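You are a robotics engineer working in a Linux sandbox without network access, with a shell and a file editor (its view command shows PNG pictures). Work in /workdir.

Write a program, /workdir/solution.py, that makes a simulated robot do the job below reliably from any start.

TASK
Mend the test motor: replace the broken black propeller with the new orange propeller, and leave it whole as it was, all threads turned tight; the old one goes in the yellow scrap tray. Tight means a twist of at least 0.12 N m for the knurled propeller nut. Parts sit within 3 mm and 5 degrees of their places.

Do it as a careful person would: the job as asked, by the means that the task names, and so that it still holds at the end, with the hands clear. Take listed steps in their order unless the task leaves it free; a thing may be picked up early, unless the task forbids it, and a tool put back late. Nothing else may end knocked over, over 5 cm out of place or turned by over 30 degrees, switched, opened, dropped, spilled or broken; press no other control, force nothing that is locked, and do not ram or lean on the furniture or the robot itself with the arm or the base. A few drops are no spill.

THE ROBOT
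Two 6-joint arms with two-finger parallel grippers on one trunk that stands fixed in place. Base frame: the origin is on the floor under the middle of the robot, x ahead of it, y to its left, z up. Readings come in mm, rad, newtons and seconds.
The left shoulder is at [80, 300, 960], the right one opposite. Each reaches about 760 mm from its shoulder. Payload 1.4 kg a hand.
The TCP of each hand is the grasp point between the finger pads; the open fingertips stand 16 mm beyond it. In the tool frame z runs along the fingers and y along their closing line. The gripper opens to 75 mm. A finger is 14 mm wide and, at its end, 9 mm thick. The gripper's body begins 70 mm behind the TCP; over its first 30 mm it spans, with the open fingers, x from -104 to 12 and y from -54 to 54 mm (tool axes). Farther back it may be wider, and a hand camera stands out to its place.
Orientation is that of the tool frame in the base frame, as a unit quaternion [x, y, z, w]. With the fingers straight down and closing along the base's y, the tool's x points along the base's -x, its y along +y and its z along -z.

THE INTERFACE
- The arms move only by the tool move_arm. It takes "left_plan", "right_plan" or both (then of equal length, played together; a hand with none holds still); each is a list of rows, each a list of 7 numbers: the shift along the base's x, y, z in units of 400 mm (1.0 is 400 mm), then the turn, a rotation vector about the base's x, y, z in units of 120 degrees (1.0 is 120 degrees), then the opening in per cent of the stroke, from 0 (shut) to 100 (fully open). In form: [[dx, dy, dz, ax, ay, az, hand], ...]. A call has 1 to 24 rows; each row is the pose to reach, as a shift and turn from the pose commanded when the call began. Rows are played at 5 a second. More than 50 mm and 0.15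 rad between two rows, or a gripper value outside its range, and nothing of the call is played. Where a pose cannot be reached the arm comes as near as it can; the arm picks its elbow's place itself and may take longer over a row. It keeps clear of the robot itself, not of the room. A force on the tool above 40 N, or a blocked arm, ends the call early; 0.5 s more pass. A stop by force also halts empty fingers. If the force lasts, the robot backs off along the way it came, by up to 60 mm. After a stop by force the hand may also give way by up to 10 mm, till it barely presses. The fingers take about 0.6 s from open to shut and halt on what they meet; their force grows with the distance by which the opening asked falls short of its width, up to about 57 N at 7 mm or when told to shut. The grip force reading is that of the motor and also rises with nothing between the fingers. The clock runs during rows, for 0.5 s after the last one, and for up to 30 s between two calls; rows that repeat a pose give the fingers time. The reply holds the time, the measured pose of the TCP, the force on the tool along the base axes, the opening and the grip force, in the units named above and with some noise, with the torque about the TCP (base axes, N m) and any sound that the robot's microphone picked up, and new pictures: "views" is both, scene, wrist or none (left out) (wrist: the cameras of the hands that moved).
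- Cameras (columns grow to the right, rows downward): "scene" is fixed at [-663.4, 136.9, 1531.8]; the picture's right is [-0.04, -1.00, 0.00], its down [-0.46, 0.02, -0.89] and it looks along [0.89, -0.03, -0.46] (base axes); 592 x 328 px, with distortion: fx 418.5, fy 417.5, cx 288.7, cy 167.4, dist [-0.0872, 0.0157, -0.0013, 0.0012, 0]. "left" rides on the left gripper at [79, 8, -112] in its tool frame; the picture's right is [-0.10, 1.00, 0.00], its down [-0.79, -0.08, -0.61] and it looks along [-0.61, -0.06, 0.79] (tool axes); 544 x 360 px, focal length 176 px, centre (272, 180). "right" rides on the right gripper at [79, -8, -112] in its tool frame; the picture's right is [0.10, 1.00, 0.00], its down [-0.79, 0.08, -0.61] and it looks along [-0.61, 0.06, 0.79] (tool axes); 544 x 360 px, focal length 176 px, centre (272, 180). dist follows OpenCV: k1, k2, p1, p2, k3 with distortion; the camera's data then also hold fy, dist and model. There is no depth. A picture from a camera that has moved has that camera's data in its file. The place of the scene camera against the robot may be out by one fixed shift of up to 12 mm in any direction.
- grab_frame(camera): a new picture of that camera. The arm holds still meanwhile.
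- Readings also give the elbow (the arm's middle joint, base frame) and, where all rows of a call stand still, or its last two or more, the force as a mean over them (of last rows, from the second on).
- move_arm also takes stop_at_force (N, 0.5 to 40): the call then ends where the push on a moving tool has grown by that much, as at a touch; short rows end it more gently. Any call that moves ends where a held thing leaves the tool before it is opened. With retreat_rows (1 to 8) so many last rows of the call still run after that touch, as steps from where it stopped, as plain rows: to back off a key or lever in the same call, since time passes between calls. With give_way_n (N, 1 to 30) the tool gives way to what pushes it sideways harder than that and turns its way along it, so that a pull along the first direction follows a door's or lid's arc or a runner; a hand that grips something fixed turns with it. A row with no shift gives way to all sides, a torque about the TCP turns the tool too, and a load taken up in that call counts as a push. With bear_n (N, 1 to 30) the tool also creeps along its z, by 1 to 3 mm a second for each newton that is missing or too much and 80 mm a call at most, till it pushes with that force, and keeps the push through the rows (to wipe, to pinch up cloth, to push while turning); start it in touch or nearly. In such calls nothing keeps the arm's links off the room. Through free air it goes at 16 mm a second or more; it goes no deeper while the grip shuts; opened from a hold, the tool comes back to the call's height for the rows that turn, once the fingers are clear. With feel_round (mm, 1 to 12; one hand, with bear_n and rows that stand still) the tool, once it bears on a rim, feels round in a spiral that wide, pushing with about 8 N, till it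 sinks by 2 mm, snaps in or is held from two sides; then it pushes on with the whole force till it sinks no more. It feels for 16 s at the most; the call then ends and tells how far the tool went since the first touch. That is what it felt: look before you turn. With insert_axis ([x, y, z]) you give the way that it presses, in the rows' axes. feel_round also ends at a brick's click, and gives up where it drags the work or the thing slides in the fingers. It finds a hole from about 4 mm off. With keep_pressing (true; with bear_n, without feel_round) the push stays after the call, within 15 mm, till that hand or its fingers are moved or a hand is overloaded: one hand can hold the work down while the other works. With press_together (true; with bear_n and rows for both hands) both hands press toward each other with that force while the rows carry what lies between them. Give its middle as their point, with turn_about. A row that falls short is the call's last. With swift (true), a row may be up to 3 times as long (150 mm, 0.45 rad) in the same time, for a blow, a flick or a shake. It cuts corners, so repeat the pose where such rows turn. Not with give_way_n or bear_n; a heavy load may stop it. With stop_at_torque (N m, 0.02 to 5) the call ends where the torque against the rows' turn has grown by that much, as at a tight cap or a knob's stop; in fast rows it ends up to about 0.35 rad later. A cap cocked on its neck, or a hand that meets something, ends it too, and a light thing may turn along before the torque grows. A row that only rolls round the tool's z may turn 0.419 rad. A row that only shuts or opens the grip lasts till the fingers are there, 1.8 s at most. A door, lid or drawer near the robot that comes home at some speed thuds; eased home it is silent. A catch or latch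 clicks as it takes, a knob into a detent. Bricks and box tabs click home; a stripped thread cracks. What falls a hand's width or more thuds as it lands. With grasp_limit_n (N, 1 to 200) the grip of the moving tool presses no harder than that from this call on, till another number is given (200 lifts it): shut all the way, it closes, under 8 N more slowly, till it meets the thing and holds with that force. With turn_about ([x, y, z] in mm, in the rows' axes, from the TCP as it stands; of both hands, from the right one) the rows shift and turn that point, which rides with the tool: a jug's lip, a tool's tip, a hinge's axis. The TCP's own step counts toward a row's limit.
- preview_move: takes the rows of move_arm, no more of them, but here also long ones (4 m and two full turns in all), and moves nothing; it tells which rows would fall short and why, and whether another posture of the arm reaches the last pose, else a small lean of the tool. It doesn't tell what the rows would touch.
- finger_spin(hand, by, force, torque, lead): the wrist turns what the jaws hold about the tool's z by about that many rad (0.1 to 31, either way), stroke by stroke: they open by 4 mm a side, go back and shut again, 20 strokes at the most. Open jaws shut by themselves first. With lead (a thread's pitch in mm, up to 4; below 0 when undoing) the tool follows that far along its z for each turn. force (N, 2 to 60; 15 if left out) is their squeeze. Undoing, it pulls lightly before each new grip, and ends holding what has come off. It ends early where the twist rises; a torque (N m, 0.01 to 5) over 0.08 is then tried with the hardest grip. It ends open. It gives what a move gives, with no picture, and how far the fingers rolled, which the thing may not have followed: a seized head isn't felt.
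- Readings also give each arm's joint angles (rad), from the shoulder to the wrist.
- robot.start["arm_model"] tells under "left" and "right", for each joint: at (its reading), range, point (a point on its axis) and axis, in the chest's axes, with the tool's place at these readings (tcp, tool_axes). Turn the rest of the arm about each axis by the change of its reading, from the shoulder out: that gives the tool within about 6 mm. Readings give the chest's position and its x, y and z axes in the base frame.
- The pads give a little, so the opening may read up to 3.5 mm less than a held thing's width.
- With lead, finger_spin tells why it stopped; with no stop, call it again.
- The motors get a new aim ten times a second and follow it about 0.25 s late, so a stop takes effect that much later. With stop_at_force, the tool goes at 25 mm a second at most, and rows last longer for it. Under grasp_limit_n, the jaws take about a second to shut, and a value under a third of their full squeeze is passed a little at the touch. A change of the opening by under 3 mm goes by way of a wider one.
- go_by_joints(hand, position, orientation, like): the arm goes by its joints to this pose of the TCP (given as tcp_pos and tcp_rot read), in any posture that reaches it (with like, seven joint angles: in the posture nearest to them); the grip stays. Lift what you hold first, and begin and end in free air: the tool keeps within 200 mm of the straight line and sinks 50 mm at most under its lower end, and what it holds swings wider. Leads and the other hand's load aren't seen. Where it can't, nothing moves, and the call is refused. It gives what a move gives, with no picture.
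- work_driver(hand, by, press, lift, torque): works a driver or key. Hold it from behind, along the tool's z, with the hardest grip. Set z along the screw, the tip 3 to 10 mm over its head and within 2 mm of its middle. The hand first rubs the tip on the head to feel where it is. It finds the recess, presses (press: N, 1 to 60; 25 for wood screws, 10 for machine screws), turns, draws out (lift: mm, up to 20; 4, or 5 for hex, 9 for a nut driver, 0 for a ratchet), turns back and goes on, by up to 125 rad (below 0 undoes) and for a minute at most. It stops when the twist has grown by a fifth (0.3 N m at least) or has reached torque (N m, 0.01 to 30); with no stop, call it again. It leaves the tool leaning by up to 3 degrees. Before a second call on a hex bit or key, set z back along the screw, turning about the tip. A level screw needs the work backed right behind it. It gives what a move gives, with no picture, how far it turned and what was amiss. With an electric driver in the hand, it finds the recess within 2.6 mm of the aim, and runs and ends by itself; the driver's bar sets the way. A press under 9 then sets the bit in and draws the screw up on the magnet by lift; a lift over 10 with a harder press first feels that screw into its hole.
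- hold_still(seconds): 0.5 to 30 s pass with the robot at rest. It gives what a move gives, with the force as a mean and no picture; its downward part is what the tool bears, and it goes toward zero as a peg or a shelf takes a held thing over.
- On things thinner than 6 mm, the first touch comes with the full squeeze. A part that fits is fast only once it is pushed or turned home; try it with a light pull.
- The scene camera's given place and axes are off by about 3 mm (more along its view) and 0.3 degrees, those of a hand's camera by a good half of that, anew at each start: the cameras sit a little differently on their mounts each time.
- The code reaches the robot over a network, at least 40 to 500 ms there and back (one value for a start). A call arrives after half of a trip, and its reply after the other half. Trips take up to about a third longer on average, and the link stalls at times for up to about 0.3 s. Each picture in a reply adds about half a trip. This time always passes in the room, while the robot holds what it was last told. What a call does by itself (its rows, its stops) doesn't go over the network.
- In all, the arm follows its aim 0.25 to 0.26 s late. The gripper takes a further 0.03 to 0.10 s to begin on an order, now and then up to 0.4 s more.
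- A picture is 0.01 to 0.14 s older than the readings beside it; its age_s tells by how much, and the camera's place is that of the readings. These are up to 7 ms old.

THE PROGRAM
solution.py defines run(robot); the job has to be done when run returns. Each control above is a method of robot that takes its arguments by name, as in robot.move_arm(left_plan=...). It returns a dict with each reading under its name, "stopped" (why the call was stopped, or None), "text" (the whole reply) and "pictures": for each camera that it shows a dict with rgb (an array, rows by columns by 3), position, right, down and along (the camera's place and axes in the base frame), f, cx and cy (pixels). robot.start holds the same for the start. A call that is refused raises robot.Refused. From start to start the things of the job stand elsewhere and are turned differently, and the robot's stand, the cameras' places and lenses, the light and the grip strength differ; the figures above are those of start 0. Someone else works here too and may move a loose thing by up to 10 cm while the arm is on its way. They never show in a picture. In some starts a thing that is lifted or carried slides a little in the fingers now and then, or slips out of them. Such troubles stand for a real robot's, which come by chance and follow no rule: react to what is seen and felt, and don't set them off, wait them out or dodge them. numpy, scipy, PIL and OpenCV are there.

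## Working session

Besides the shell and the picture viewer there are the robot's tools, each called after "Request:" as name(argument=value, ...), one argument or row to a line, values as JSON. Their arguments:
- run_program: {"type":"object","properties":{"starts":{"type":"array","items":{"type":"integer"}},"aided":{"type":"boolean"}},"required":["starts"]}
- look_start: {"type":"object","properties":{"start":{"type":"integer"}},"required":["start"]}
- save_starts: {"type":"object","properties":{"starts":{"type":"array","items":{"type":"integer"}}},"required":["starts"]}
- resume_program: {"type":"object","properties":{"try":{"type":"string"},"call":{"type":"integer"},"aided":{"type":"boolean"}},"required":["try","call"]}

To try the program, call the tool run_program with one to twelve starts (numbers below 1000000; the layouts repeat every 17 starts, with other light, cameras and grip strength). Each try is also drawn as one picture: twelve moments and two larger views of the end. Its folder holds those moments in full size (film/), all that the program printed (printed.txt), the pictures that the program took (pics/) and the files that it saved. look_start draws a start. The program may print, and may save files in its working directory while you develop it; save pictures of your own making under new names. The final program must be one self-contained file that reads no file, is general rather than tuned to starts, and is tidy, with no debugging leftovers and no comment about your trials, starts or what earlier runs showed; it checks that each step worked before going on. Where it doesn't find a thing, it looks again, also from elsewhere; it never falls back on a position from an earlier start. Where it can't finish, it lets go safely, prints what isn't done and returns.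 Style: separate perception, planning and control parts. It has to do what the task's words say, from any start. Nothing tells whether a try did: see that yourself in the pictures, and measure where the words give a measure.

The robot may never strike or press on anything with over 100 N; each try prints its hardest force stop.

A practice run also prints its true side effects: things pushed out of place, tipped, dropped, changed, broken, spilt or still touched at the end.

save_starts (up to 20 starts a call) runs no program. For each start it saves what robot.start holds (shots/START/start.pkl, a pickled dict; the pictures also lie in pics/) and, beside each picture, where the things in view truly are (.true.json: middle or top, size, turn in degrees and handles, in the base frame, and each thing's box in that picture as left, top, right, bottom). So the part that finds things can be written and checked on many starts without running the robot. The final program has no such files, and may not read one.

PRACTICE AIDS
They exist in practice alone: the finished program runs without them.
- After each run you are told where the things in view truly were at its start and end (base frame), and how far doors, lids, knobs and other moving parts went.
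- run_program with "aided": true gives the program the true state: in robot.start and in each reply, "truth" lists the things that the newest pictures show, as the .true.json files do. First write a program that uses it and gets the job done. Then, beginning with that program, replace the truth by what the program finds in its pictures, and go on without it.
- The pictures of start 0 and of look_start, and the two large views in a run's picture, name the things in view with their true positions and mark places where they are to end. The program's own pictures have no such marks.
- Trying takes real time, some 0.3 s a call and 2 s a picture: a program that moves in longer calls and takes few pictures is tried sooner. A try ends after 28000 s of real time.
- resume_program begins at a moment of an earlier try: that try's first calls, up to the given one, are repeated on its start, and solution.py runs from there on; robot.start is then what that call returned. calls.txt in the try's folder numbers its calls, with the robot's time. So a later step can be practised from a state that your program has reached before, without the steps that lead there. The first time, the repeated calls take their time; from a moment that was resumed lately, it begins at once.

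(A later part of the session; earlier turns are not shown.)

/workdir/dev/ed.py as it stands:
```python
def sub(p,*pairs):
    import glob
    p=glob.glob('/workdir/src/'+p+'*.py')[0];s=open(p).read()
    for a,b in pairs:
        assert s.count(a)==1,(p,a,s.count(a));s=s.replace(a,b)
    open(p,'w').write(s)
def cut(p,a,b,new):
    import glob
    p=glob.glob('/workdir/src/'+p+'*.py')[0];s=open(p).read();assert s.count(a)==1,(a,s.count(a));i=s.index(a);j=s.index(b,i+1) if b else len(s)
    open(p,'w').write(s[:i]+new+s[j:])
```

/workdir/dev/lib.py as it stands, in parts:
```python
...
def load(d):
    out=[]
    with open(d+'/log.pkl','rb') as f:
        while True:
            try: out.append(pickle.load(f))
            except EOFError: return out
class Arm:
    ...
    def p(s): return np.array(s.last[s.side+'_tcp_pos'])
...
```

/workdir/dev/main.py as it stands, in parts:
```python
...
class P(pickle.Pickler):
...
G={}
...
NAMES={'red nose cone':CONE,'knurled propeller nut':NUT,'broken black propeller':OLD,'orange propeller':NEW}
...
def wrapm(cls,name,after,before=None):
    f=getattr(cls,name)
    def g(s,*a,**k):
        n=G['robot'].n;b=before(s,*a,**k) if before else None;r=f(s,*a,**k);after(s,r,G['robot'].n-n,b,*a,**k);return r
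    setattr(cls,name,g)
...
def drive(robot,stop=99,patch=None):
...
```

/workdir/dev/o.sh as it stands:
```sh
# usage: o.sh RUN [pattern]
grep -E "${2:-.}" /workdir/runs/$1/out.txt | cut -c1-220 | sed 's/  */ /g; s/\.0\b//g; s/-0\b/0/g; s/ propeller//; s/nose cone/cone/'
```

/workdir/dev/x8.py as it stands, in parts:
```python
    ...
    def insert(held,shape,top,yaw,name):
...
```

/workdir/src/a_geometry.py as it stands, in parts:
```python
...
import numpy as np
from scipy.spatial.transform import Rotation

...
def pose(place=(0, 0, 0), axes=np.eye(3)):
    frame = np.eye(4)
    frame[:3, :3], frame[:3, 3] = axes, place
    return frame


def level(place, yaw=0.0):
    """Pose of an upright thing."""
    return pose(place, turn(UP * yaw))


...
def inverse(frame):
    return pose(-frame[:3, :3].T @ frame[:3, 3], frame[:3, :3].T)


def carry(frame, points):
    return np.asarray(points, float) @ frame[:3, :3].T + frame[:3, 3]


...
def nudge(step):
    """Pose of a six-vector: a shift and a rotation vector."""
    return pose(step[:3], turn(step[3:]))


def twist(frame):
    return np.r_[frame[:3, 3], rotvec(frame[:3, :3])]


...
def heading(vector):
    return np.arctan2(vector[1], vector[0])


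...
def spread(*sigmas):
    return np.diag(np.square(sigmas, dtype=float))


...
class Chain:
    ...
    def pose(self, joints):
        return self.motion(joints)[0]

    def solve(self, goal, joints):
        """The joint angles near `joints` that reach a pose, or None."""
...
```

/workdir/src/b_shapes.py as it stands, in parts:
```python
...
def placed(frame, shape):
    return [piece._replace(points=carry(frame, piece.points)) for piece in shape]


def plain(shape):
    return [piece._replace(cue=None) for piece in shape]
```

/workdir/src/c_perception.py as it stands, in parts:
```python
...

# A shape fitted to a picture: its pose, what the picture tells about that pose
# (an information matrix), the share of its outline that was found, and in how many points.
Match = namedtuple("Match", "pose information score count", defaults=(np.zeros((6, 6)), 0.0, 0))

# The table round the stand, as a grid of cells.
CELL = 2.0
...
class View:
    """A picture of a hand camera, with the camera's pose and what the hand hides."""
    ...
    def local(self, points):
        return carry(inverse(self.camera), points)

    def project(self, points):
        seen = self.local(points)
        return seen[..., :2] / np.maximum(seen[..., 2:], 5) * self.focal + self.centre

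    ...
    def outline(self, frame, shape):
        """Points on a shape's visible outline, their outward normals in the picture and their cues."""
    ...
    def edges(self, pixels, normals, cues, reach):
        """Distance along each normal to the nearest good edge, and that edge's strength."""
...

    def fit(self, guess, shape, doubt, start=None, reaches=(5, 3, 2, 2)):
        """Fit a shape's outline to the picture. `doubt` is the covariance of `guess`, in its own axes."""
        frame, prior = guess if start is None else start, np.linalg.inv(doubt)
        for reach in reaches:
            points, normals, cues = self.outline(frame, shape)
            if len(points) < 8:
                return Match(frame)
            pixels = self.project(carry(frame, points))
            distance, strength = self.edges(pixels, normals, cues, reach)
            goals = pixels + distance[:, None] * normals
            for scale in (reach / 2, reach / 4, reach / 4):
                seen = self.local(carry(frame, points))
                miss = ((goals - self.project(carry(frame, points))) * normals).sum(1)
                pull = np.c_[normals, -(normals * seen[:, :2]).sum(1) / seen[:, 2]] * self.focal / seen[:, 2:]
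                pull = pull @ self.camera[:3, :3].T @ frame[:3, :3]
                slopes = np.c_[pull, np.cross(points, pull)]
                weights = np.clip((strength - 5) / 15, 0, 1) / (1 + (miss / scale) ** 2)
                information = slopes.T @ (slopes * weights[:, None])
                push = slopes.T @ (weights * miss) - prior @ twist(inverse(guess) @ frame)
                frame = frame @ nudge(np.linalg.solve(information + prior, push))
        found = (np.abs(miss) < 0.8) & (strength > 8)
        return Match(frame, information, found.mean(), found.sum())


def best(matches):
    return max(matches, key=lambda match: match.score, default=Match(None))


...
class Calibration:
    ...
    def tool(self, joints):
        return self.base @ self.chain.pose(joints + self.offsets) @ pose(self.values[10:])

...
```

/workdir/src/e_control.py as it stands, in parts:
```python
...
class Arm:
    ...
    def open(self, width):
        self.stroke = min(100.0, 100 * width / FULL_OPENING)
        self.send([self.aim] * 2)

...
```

```bash
cd /workdir && sh dev/o.sh 025_start31 | grep -A60 'STEP 7'; echo; sh dev/o.sh 025_start31 | grep -B45 'STEP 7' ; echo; sh dev/o.sh 025_start17 | grep -A30 'STEP 3'; cat runs/025_start21/printed.txt | tail -20; ls runs/025_start21 | head -30
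```

```text
 440 1007 STEP 7 put the cone back
 445 1016 sees cone [-39.7 -137.4 -1.3] y-12 t1.2 TRUE [-40 -136 0] y-37 t0
 448 1021 sees cone [-39.6 -138.1 -1.9] y-11 t1.9 TRUE [-40 -136 0] y-37 t0
 451 1027 took cone [-41.6 -138.2 17.2] y97 t0.2 square op 33.7
 454 1033 hold [0.2 0.5 19.6] d [0.3 0.5 0.5 0.3 0.1 0] at [-39.9 -137.6 42.6] y-83 t0.1 TRUE [-40 -136 45] y-38 t0
 458 1041 hold [0.5 0.4 19.8] d [0.3 0.1 0.2 0.1 0.2 0] at [-1.4 0.3 143.7] y-54 t0.4 TRUE [-2 0 146] y-8 t0
 460 1044 hold [0.2 0.5 20.1] d [0.3 0.1 0.3 0.1 0.1 0] at [-1.2 0.5 134.6] y-53 t0.4 TRUE [-2 0 138] y-7 t0
 466 1052 aimed (0, 0) [0.4 0.1 131.4] y-53 t0.1
 467 1055 push 118 -> [-1.5 0.4 118.3] y-53 t0.2 [0.1, 0.6, 2]
 468 1057 push 110 -> [-1.3 0.3 117.7] y-53 t0.2 [0.4, 0.6, 5.2]
 469 1060 push 105 -> [-1.1 0.5 117.4] y-53 t0.1 [0.4, 0.4, 7.2]
 470 1063 push 100 -> [-1 0.2 116.9] y-53 t0.5 [1.1, 0.4, 8.6]
 471 1067 push 95 -> [-1 0.6 116] y-53 t0.7 [2.4, -1, 10.6]
 472 1071 push 90 -> [-1.4 1.5 115] y-53 t1.2 [0.1, -1.5, 11]
 474 1074 heard: thud, thud, thud
 475 1076 heard: thud
 476 1077 MISSES cone [0 0 115] y-53 t1.2 TRUE [138 99 -746] y100 t109
 476 1077 SAVED 8
 476 1077 END

 345 782 screw -1.60 M 0.06 lag 7 z 132.6 op 21.9 [-5.1, -3.9, 3.3]
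 346 786 screw -1.60 M 0.01 lag 8 z 132.1 op 21.9 [2.3, 1.6, 3.7]
 351 797 sees nut [0 0 113.1] y0 t0 TRUE [0 0 113] y84 t0
 354 805 screw -1.60 M 0.00 lag 11 z 131 op 22 [4, 3, 5.3]
 355 809 screw -1.60 M 0.03 lag 13 z 130.1 op 22 [-1.5, 0.2, 1]
 360 820 sees nut [0.1 0 112.6] y0 t0 TRUE [0 0 113] y-96 t0
 364 830 screw -1.60 M 0.06 lag 10 z 130 op 22.4 [-2, -1.7, 3.2]
 365 834 screw -1.60 M 0.02 lag 8 z 129.7 op 22.4 [2.1, 1.5, 2.1]
 370 845 sees nut [0 0 112.2] y0 t0 TRUE [0 0 112] y84 t0
 373 853 screw -1.60 M 0.03 lag 9 z 130.7 op 22.1 [0.8, 0.3, 3.4]
 374 857 screw -1.60 M 0.03 lag 9 z 130.2 op 22.1 [2.5, 1.4, 2.9]
 379 868 sees nut [0 0 111.6] y0 t0 TRUE [0 0 112] y-96 t0
 382 876 screw -1.60 M 0.01 lag 13 z 129.3 op 21.9 [0.1, 0.3, 3.1]
 383 880 screw -1.60 M 0.02 lag 14 z 128.9 op 21.9 [2.7, 1.2, 2.5]
 388 891 sees nut [0 0 111.1] y-1 t0 TRUE [0 0 111] y84 t0
 391 899 screw -1.60 M 0.03 lag 12 z 128.8 op 22 [0.9, 0.9, 2.8]
 392 903 screw -1.60 M 0.01 lag 11 z 128.5 op 22 [2.9, 1.8, 3.2]
 397 914 sees nut [0 0 110.7] y0 t0 TRUE [0 0 111] y-97 t0
 400 920 screw 0.40 M 0.00 lag 17 z 129.2 op 21.9 [-3.5, -2.3, 1.9]
 401 922 screw 0.40 M 0.02 lag 14 z 129 op 21.9 [-2.3, 0.8, 2.2]
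 402 924 screw 0.40 M 0.05 lag 16 z 129 op 21.8 [-3.4, -2.4, 2.7]
 403 926 screw 0.40 M 0.03 lag 13 z 128.9 op 21.8 [-3.8, -2.2, 1.8]
 404 929 screw 0.40 M 0.05 lag 16 z 129.3 op 21.8 [-2.1, -1.9, 0.5]
 405 931 screw 0.40 M 0.04 lag 13 z 129.1 op 21.8 [2.2, 2, 2.6]
 406 933 screw 0.40 M 0.04 lag 11 z 128.6 op 21.8 [2.6, 0.8, 2.8]
 407 935 screw 0.40 M 0.01 lag 12 z 128.3 op 21.8 [2.4, 1, 2.2]
 412 946 sees nut [0 0 110.3] y0 t0 TRUE [0 0 110] y84 t0
 415 953 screw 0.40 M 0.01 lag 17 z 129.1 op 22.2 [-2.7, -1.6, 1.4]
 416 955 screw 0.40 M 0.03 lag 12 z 129.1 op 22.2 [-1.7, -2, 1.1]
 417 957 screw 0.40 M 0.05 lag 16 z 129 op 22.2 [-2.7, -3, 2]
 418 959 screw 0.40 M 0.03 lag 10 z 128.8 op 22.2 [0.9, 0.2, 3.9]
 419 962 screw 0.40 M 0.05 lag 16 z 129.3 op 22.2 [3.3, 2.7, 2.5]
 420 964 screw 0.40 M 0.04 lag 12 z 129.2 op 22.2 [0.1, 1.2, 0.8]
 421 966 screw 0.40 M 0.03 lag 11 z 128.9 op 22.2 [1.8, 1.3, 2.3]
 422 968 screw 0.40 M 0.01 lag 14 z 128.6 op 22.2 [3.1, 1.6, 2.2]
 427 979 sees nut [0 0 109.7] y0 t0 TRUE [0 0 110] y-95 t0
 430 986 screw 0.40 M 0.02 lag 14 z 128.4 op 22.3 [-1.7, -1.9, 1.8]
 431 988 screw 0.40 M 0.06 lag 17 z 128.3 op 22.3 [0.9, 0.5, 4.2]
 432 990 screw 0.40 M 0.02 lag 15 z 128.3 op 22.3 [-4, -3.3, 1.7]
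 433 992 screw 0.40 M 0.09 lag 11 z 128.3 op 22.3 [0.5, 0.3, 2.8]
 434 995 screw 0.40 M 0.04 lag 11 z 128.4 op 22.2 [-3.4, -1.2, 0.3]
 435 998 screw 0.40 M 0.01 lag 16 z 128.4 op 22.2 [3.1, 1.2, 2.9]
 436 1000 screw 0.40 M 0.18 lag 24 z 127.9 op 22.2 [2.7, 1.2, 2.9]
 437 1002 screw 0.40 M 0.37 lag 43 z 127.5 op 22.3 [3, 1, 1.5]
 440 1007 SAVED 7
 440 1007 STEP 7 put the cone back

 176 374 STEP 3 put the old in the tray
 181 383 sees black [0 0.3 96.6] y90 t0.2 TRUE [0.7 9.2 97.5] y-90 t0
 184 386 sees black [0.1 0.5 96.5] y90 t0.4 TRUE [0.7 9.2 97.5] y-90 t0
 190 394 TROUBLE the black is not between the fingers | op 21.8
 190 394 SAVED trouble
 193 399 seek black
 222 504 TROUBLE the black is nowhere to be seen | op 36.9
 222 504 SAVED trouble
 226 514 sees black [0 0.7 97.4] y90 t0.1 TRUE [0.7 9.2 97.5] y-90 t0
 229 518 sees black [0 0.7 97] y90 t0.2 TRUE [0.7 9.2 97.5] y-90 t0
 233 524 TROUBLE the black is not between the fingers | op 21.9
 233 524 SAVED trouble
calls.txt
ck_1055.3_395.6_398.3.pkl
ck_37.7_398.6_398.3.pkl
ck_412.3_305.0_398.7.pkl
ck_471.2_464.8_398.6.pkl
ck_666.0_397.2_398.4.pkl
ck_720.6_400.0_398.4.pkl
ck_91.5_293.7_399.1.pkl
ck_993.7_396.9_398.3.pkl
film
film.png
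log.pkl
out.txt
pics
printed.txt
solution.py
```

```bash
cd /workdir && cat > dev/replay.py <<'EOF'
"""replay a logged run with the present code and dump every sees/measure_hold case"""
import sys,os
sys.path.insert(0,'/workdir/dev')
import main
from main import *
class Fake:
    Refused=KeyError
    def __init__(s,d): s.L=load(d);s.start=s.L[0][2];s.i=0
    def __getattr__(s,n):
        def f(**k):
            s.i+=1;return s.L[s.i][2]
        return f
def true(part):
    for t in G['robot'].last.get('truth') or []:
        if NAMES.get(t['name']) is part and 'centre' in t: return carry(G['S'],t['centre'])-part.middle
cases=[]
def slim(v): return dict(rgb=v.rgb,camera=v.camera,f=v.focal,c=v.centre,hidden=v.hidden,stand=v.shows_stand)
wrapm(Hand,'sees',lambda s,r,n,b,v,p:cases.append(('sees',G['robot'].n,p.name,slim(v),b,s.arm.tool,true(p))),lambda s,v,p:s.places[p].copy())
wrapm(Hand,'measure_hold',lambda s,r,n,b:cases.append(('hold',G['robot'].n,s.held.name,slim(r),s.arm.tool@b,s.arm.tool,true(s.held))),lambda s:s.hold)
run=sys.argv[1];os.makedirs('/tmp/rp'+run,exist_ok=True);os.chdir('/tmp/rp'+run)
drive(Fake('/workdir/runs/'+run));pickle.dump(cases,open('/workdir/dev/cases_%s.pkl'%run,'wb'));print(run,len(cases));os.system('tail -2 out.txt')
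EOF
(python3 dev/replay.py 025_start21; python3 dev/replay.py 025_start17) & (python3 dev/replay.py 025_start31;  python3 dev/replay.py 025_start24); wait; df -h /workdir /tmp | tail -2; du -sh runs
```

```text
 476 1077 SAVED 8
 476 1077 END
025_start31 65
 484 1055 SAVED 8
 484 1055 END
025_start21 69
 247  555 TROUBLE the black propeller is not between the fingers | op 21.9
 247  555 SAVED trouble
025_start24 25
 233  524 TROUBLE the black propeller is not between the fingers | op 21.9
 233  524 SAVED trouble
025_start17 24
/dev/vda        252G  2.8G   79G   4% /
/dev/vda        252G  2.8G   79G   4% /
935M	runs
```

```bash
cd /workdir && cp -r src /tmp/src025 && cat > /tmp/e.py <<'EOF'
import sys; sys.path.insert(0,'/workdir/dev')
from ed import *
sub('c',('''# A shape fitted to a picture: its pose, what the picture tells about that pose
# (an information matrix), the share of its outline that was found, and in how many points.
Match = namedtuple("Match", "pose information score count", defaults=(np.zeros((6, 6)), 0.0, 0))
''','''# A shape fitted to a picture: its pose, what the picture tells about that pose
# (an information matrix), the share of its outline that was found, in how many
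# points, and by how many pixels light and blur make that outline swell.
Match = namedtuple("Match", "pose information score count swell", defaults=(np.zeros((6, 6)), 0.0, 0, 0.0))
'''))
cut('c','    def fit(self','\n\ndef best','''    def fit(self, guess, shape, doubt, start=None, reaches=(5, 3, 2, 2), swell=(0.0, 0.01)):
        """Fit a shape's outline to the picture.

        `doubt` is the covariance of `guess`, in its own axes; `swell` gives the
        outline's expected swell and the doubt in that.
        """
        frame, wider = guess if start is None else start, swell[0]
        prior = block_diag(np.linalg.inv(doubt), swell[1] ** -2)
        for reach in reaches:
            points, normals, cues = self.outline(frame, shape)
            if len(points) < 8:
                return Match(frame)
            pixels = self.project(carry(frame, points))
            distance, strength = self.edges(pixels, normals, cues, reach)
            goals = pixels + distance[:, None] * normals
            for scale in (reach / 2, reach / 4, reach / 4):
                seen = self.local(carry(frame, points))
                miss = ((goals - self.project(carry(frame, points))) * normals).sum(1) - wider
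                pull = np.c_[normals, -(normals * seen[:, :2]).sum(1) / seen[:, 2]] * self.focal / seen[:, 2:]
                pull = pull @ self.camera[:3, :3].T @ frame[:3, :3]
                slopes = np.c_[pull, np.cross(points, pull), np.ones(len(points))]
                weights = np.clip((strength - 5) / 15, 0, 1) / (1 + (miss / scale) ** 2)
                information = slopes.T @ (slopes * weights[:, None])
                push = slopes.T @ (weights * miss) - prior @ np.r_[twist(inverse(guess) @ frame), wider - swell[0]]
                step = np.linalg.solve(information + prior, push)
                frame, wider = frame @ nudge(step[:6]), wider + step[6]
        found = (np.abs(miss) < 0.8) & (strength > 8)
        blurred = np.outer(information[:6, 6], information[:6, 6]) / (information + prior)[6, 6]
        return Match(frame, information[:6, :6] - blurred, found.mean(), found.sum(), wider)
''')
sub('a',('from scipy.spatial','from scipy.linalg import block_diag\nfrom scipy.spatial'))
EOF
python3 /tmp/e.py; cat > dev/sw.py <<'EOF'
import sys; sys.path.insert(0,'/workdir/dev')
from main import *
def mk(d):
    v=View(dict(rgb=d['rgb'],f=d['f'],cx=d['c'][0]+.5,cy=d['c'][1]+.5),d['camera']);v.hidden=d['hidden'];v.shows_stand=d['stand'];return v
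if __name__=='__main__':
  for run in ('21','31','17','24'):
    C=pickle.load(open('/workdir/dev/cases_025_start%s.pkl'%run,'rb'))
    for part in (CONE,NUT,OLD,NEW):
        out=[]
        for kind,n,name,d,guess,tool,tr in C:
            if name!=part.name or tr is None or tr[2]<-5: continue
            v=mk(d);g=guess.copy();g[2,3]=tr[2]+(0.5 if part.period else 0)
            m=v.fit(g,part.shape,spread(2,2,.05,.02,.02,.05),reaches=(8,5,3,2,2),swell=(0,1))
            out.append('%s%d:%.2f'%(kind[0],g[2,3],m.swell)+('' if m.score>.6 else '?'))
        print(run,part.name,' '.join(out))
EOF
python3 dev/sw.py
```

```text
21 nose cone s110:0.04 s110:-0.05 h151:-0.21 h36:-0.31 s0:-0.22 s0:-0.10 s0:-0.03 h44:-0.32 h148:-0.10 h137:-0.19 s110:0.00
21 nut s109:0.04 s110:0.13? s110:0.34? s111:0.10? s111:0.21? s112:-0.11 s112:-0.11 s113:-0.20 s113:-0.11 s114:-0.17 s114:-0.17 s115:-0.01 h166:0.20 h33:0.11 s0:0.01 s0:-0.08 s0:0.14 h44:0.11 h146:0.02 h133:0.01 h115:0.38 s115:0.29 s115:0.27 s114:0.29 s114:0.20 s113:0.14 s113:0.22 s112:0.22 s112:0.18 s111:0.41 s111:0.25 s110:0.24 s110:0.25
21 black propeller s98:-0.29 s98:-0.28 h146:-0.06 h90:-0.12 h52:0.00 s4:-0.01
21 orange propeller s26:-0.04 s26:-0.07 h65:-0.08 h37:-0.43 s0:-0.13 s0:0.02 s0:0.05 h46:0.13 h35:-0.23 s0:-0.11 s0:-0.11 s0:-0.06 h46:0.12 h146:-0.10 h133:-0.03 s98:-0.16
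31 nose cone s110:0.02 s110:-0.01 h151:-0.49 h40:-0.57 s0:-0.52 s0:-0.44 s0:-0.41 h45:-0.56 h146:-0.46 h138:-0.72
31 nut s109:0.91? s110:0.87? s110:0.87? s111:0.81? s111:0.35? s112:0.49? s112:0.23? s113:-0.20? s113:-0.26 s114:-0.27? s114:-0.16 s115:-0.37 s115:-0.43 h168:-0.10 h35:-0.18 s0:-0.22 s0:-0.20 s0:-0.14 h46:-0.20 h145:-0.24 h135:-0.26 h115:0.37 s115:0.02 s115:-0.01 s114:-0.09 s114:-0.04 s113:-0.15 s113:-0.11 s112:-0.02 s112:-0.16 s111:-0.09 s111:-0.09 s110:-0.10 s110:-0.13
31 black propeller s98:-0.60? s98:-0.46? h148:-0.08? h103:-0.77? h63:0.15? s4:-0.50
31 orange propeller s26:0.10 s26:0.02 h67:0.14 h35:-0.18 s0:-0.05 s0:-0.05 s0:-0.03 h44:-0.21 h146:0.15 h134:0.15 s98:-0.03
17 nose cone s110:0.03 s110:-0.15 h155:-0.36 h35:-0.37 s0:-0.32
17 nut s109:0.70 s110:-0.02? s110:-0.09? s111:0.30? s111:0.38? s112:0.00? s112:0.10? s113:0.02? s113:0.83? s114:0.04 s114:0.05 s115:0.08 h164:0.01 h35:-0.27 s0:-0.13
17 black propeller s98:-0.44 s98:-0.48 s98:-0.41 s98:-0.46
17 orange propeller 
24 nose cone s110:0.04 s110:-0.24 h152:-0.71 h39:-0.46 s0:-0.43
24 nut s109:0.30? s110:0.17? s110:0.06? s111:-0.24? s111:-0.10? s112:0.30? s112:0.31? s113:0.13? s113:0.47? s114:-0.01? s114:0.27? s115:0.20? s115:0.38? h167:-0.26 h35:-0.32 s0:-0.33
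24 black propeller s98:-0.65 s98:-0.63 s98:-0.62 s98:-0.64
24 orange propeller 
```

```bash
cd /workdir && cat > dev/sw2.py <<'EOF'
from sw import *
for run in ('21','31','17','24'):
    C=pickle.load(open('/workdir/dev/cases_025_start%s.pkl'%run,'rb'))
    out=[];o2=[]
    for kind,n,name,d,guess,tool,tr in C:
        part=PARTS[name]
        if tr is None or tr[2]<90 or not d['stand']: continue
        v=mk(d);sh=STAND+placed(guess,plain(part.shape))
        r=[]
        for sw in((0,.01),(0,.4)):
            m=v.fit(np.eye(4),sh,spread(3,3,3,.01,.01,.01),swell=sw);r.append(carry(inverse(m.pose),[0,0,120])-[0,0,120])
        out.append([*r[0],*r[1],m.swell,m.score])
        if kind=='sees':
            g=level([0,0,tr[2]],heading(guess[:,0]));z=[]
            for sw in((0,.01),(-.2,.3)):
                m=v.fit(g,part.shape,spread(.3,.3,2,.01,.01,.1),swell=sw);z.append(m.pose[2,3]-tr[2]-(0.5 if part.period else 0))
            o2.append('%s %.1f/%.1f'%(name[0:2],*z))
    print(run,np.mean(out,0),np.std(out,0));print('  ',', '.join(o2))
EOF
cd dev && python3 sw2.py
```

```text
21 [-0.06  0.02  0.29 -0.05  0.05  0.48  0.04  0.84] [0.3  0.14 0.64 0.36 0.14 0.64 0.04 0.11]
   no -0.1/-0.1, no -0.3/-0.2, nu 1.1/1.3, nu 0.9/1.4, nu 1.6/1.9, nu 1.0/1.3, nu 1.4/1.6, nu 0.7/1.2, nu 1.6/1.9, nu 1.0/1.4, nu 1.3/1.7, nu 1.1/1.5, nu 1.6/2.0, nu 1.3/1.5, bl -1.3/-0.2, bl -1.0/0.0, or -0.8/0.2, nu 1.9/2.0, nu 1.6/1.7, nu 2.0/2.1, nu 1.5/1.6, nu 1.7/1.8, nu 1.3/1.3, nu 2.0/2.0, nu 1.5/1.5, nu 2.0/2.0, nu 1.6/1.6, nu 1.8/1.8, nu 1.3/1.3, no -1.1/-1.2
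31 [-0.08  0.01 -0.41  0.15 -0.22 -0.84 -0.08  0.88] [0.15 0.16 0.29 0.25 0.17 0.63 0.12 0.1 ]
   no -0.0/-0.0, no -0.3/-0.2, nu 0.6/0.8, nu 0.8/1.1, nu 0.9/1.2, nu 0.3/0.7, nu 0.6/1.0, nu 0.1/0.5, nu 0.8/1.4, nu -0.0/0.5, nu 0.6/1.1, nu 0.1/0.5, nu 0.6/0.9, nu 0.1/0.6, nu 0.6/1.2, bl 0.1/-0.3, bl 0.2/0.6, or 0.5/1.0, nu 0.1/0.2, nu -0.3/-0.1, nu 0.2/0.4, nu -0.4/-0.3, nu 0.1/0.4, nu -0.4/-0.2, nu 0.2/0.3, nu -0.4/-0.2, nu 0.1/0.3, nu -0.2/-0.0, nu 0.3/0.5, nu -0.2/-0.0
17 [ 0.15  0.13  0.02  0.   -0.03 -0.73 -0.13  0.9 ] [0.36 0.16 0.32 0.18 0.15 0.31 0.04 0.05]
   no -0.2/-0.2, no -0.5/-0.4, nu 1.1/1.2, nu 0.9/1.2, nu 1.1/1.4, nu 0.9/1.2, nu 1.2/1.3, nu 0.7/1.0, nu 1.3/1.6, nu 0.5/0.8, nu 1.0/1.2, nu 0.7/0.9, nu 1.0/1.2, nu 0.8/0.9, bl -1.9/0.7, bl -1.4/0.5, bl -0.9/0.8, bl -1.2/0.8
24 [-0.44 -0.16 -0.21 -0.06 -0.34 -1.41 -0.22  0.93] [0.15 0.14 0.31 0.32 0.45 0.27 0.04 0.03]
   no -0.5/-0.5, no -1.1/-1.0, nu 0.3/0.6, nu 0.0/0.2, nu 0.4/0.6, nu -0.4/-0.1, nu -0.0/0.3, nu -0.5/-0.3, nu 0.1/0.4, nu -0.4/-0.2, nu -0.1/0.2, nu -0.1/0.2, nu 0.1/0.3, nu -0.4/-0.0, nu 0.1/0.2, bl -1.9/-0.6, bl -2.4/-0.7, bl -2.0/-0.3, bl -2.3/-0.5
```

```bash
cd /workdir && python3 - <<'EOF'
import sys; sys.path.insert(0,'/workdir/dev')
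from lib import load
L=load('runs/025_start21')
r=L[477][2]
print([k for k in r]); print(r['text'][:1500].replace('\n',' | ')[-700:])
L=load('runs/025_start31')
print(set(l for _,_,r in L for l in r['text'].split('\n') if not l.startswith(('t:','left_','right_','chest','truth'))).__len__())
import re
print(set(re.sub(r'[-\d.]+','#',l)[:120] for _,_,r in L[1:] for l in r['text'].split('\n') if not l.startswith(('t:','left_','right_','chest','truth'))))
print([t['name'] for t in L[0][2]['truth']])
EOF
```

```text
['stopped', 'text', 't', 'left_tcp_pos', 'left_tcp_rot', 'left_contact_force', 'left_moment', 'left_opening', 'left_grip_force', 'left_joint angles', 'left_elbow', 'right_tcp_pos', 'right_tcp_rot', 'right_contact_force', 'right_moment', 'right_opening', 'right_grip_force', 'right_joint angles', 'right_elbow', "left joints allow a turn about the tool's z of", 'chest position', 'chest axes', 'heard', 'truth', 'pictures']
0.3, 4.4] | left_moment: [0.06, 0.0, 0.03] | left_opening: 33.5 | left_grip_force: 23.4 | left_joint angles: [0.712, 0.73, 0.0, 1.262, 1.115, 1.487, -0.887] | left_elbow: [205.8, 172.9, 1157.0] | right_tcp_pos: [398.3, -302.0, 951.1] | right_tcp_rot: [-0.002, 1.0, 0.002, 0.009] | right_contact_force: [-0.6, -1.2, 0.8] | right_moment: [0.04, 0.03, 0.0] | right_opening: 74.8 | right_grip_force: 0.0 | right_joint angles: [-0.007, 0.412, 0.0, 1.438, 1.274, 1.567, -0.009] | right_elbow: [187.4, -301.2, 1201.3] | left joints allow a turn about the tool's z of: [1.047, -2.967] | chest position: [-0.1, 0.1, 959.9] | chest axes: [[1.0, 0.0, 0.0001], [0.0, 1.0, 0.0], [-0.0001, 0.0, 1.0]] | heard: snap
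39
{"right joints allow a turn about the tool's z of: [#, #]", "left joints allow a turn about the tool's z of: [#, #]", 'heard: thud', 'heard: thud, thud, thud', 'heard: pop'}
['orange propeller', 'red nose cone', 'broken black propeller', 'scrap tray', 'yellow servo', 'plywood deck', 'green servo', 'yellow scrap tray', 'red servo', 'white servo horn', 'white servo horn', 'horn holder', 'white servo horn', 'propeller holder', 'black clamp strap', 'blue radio battery']
```

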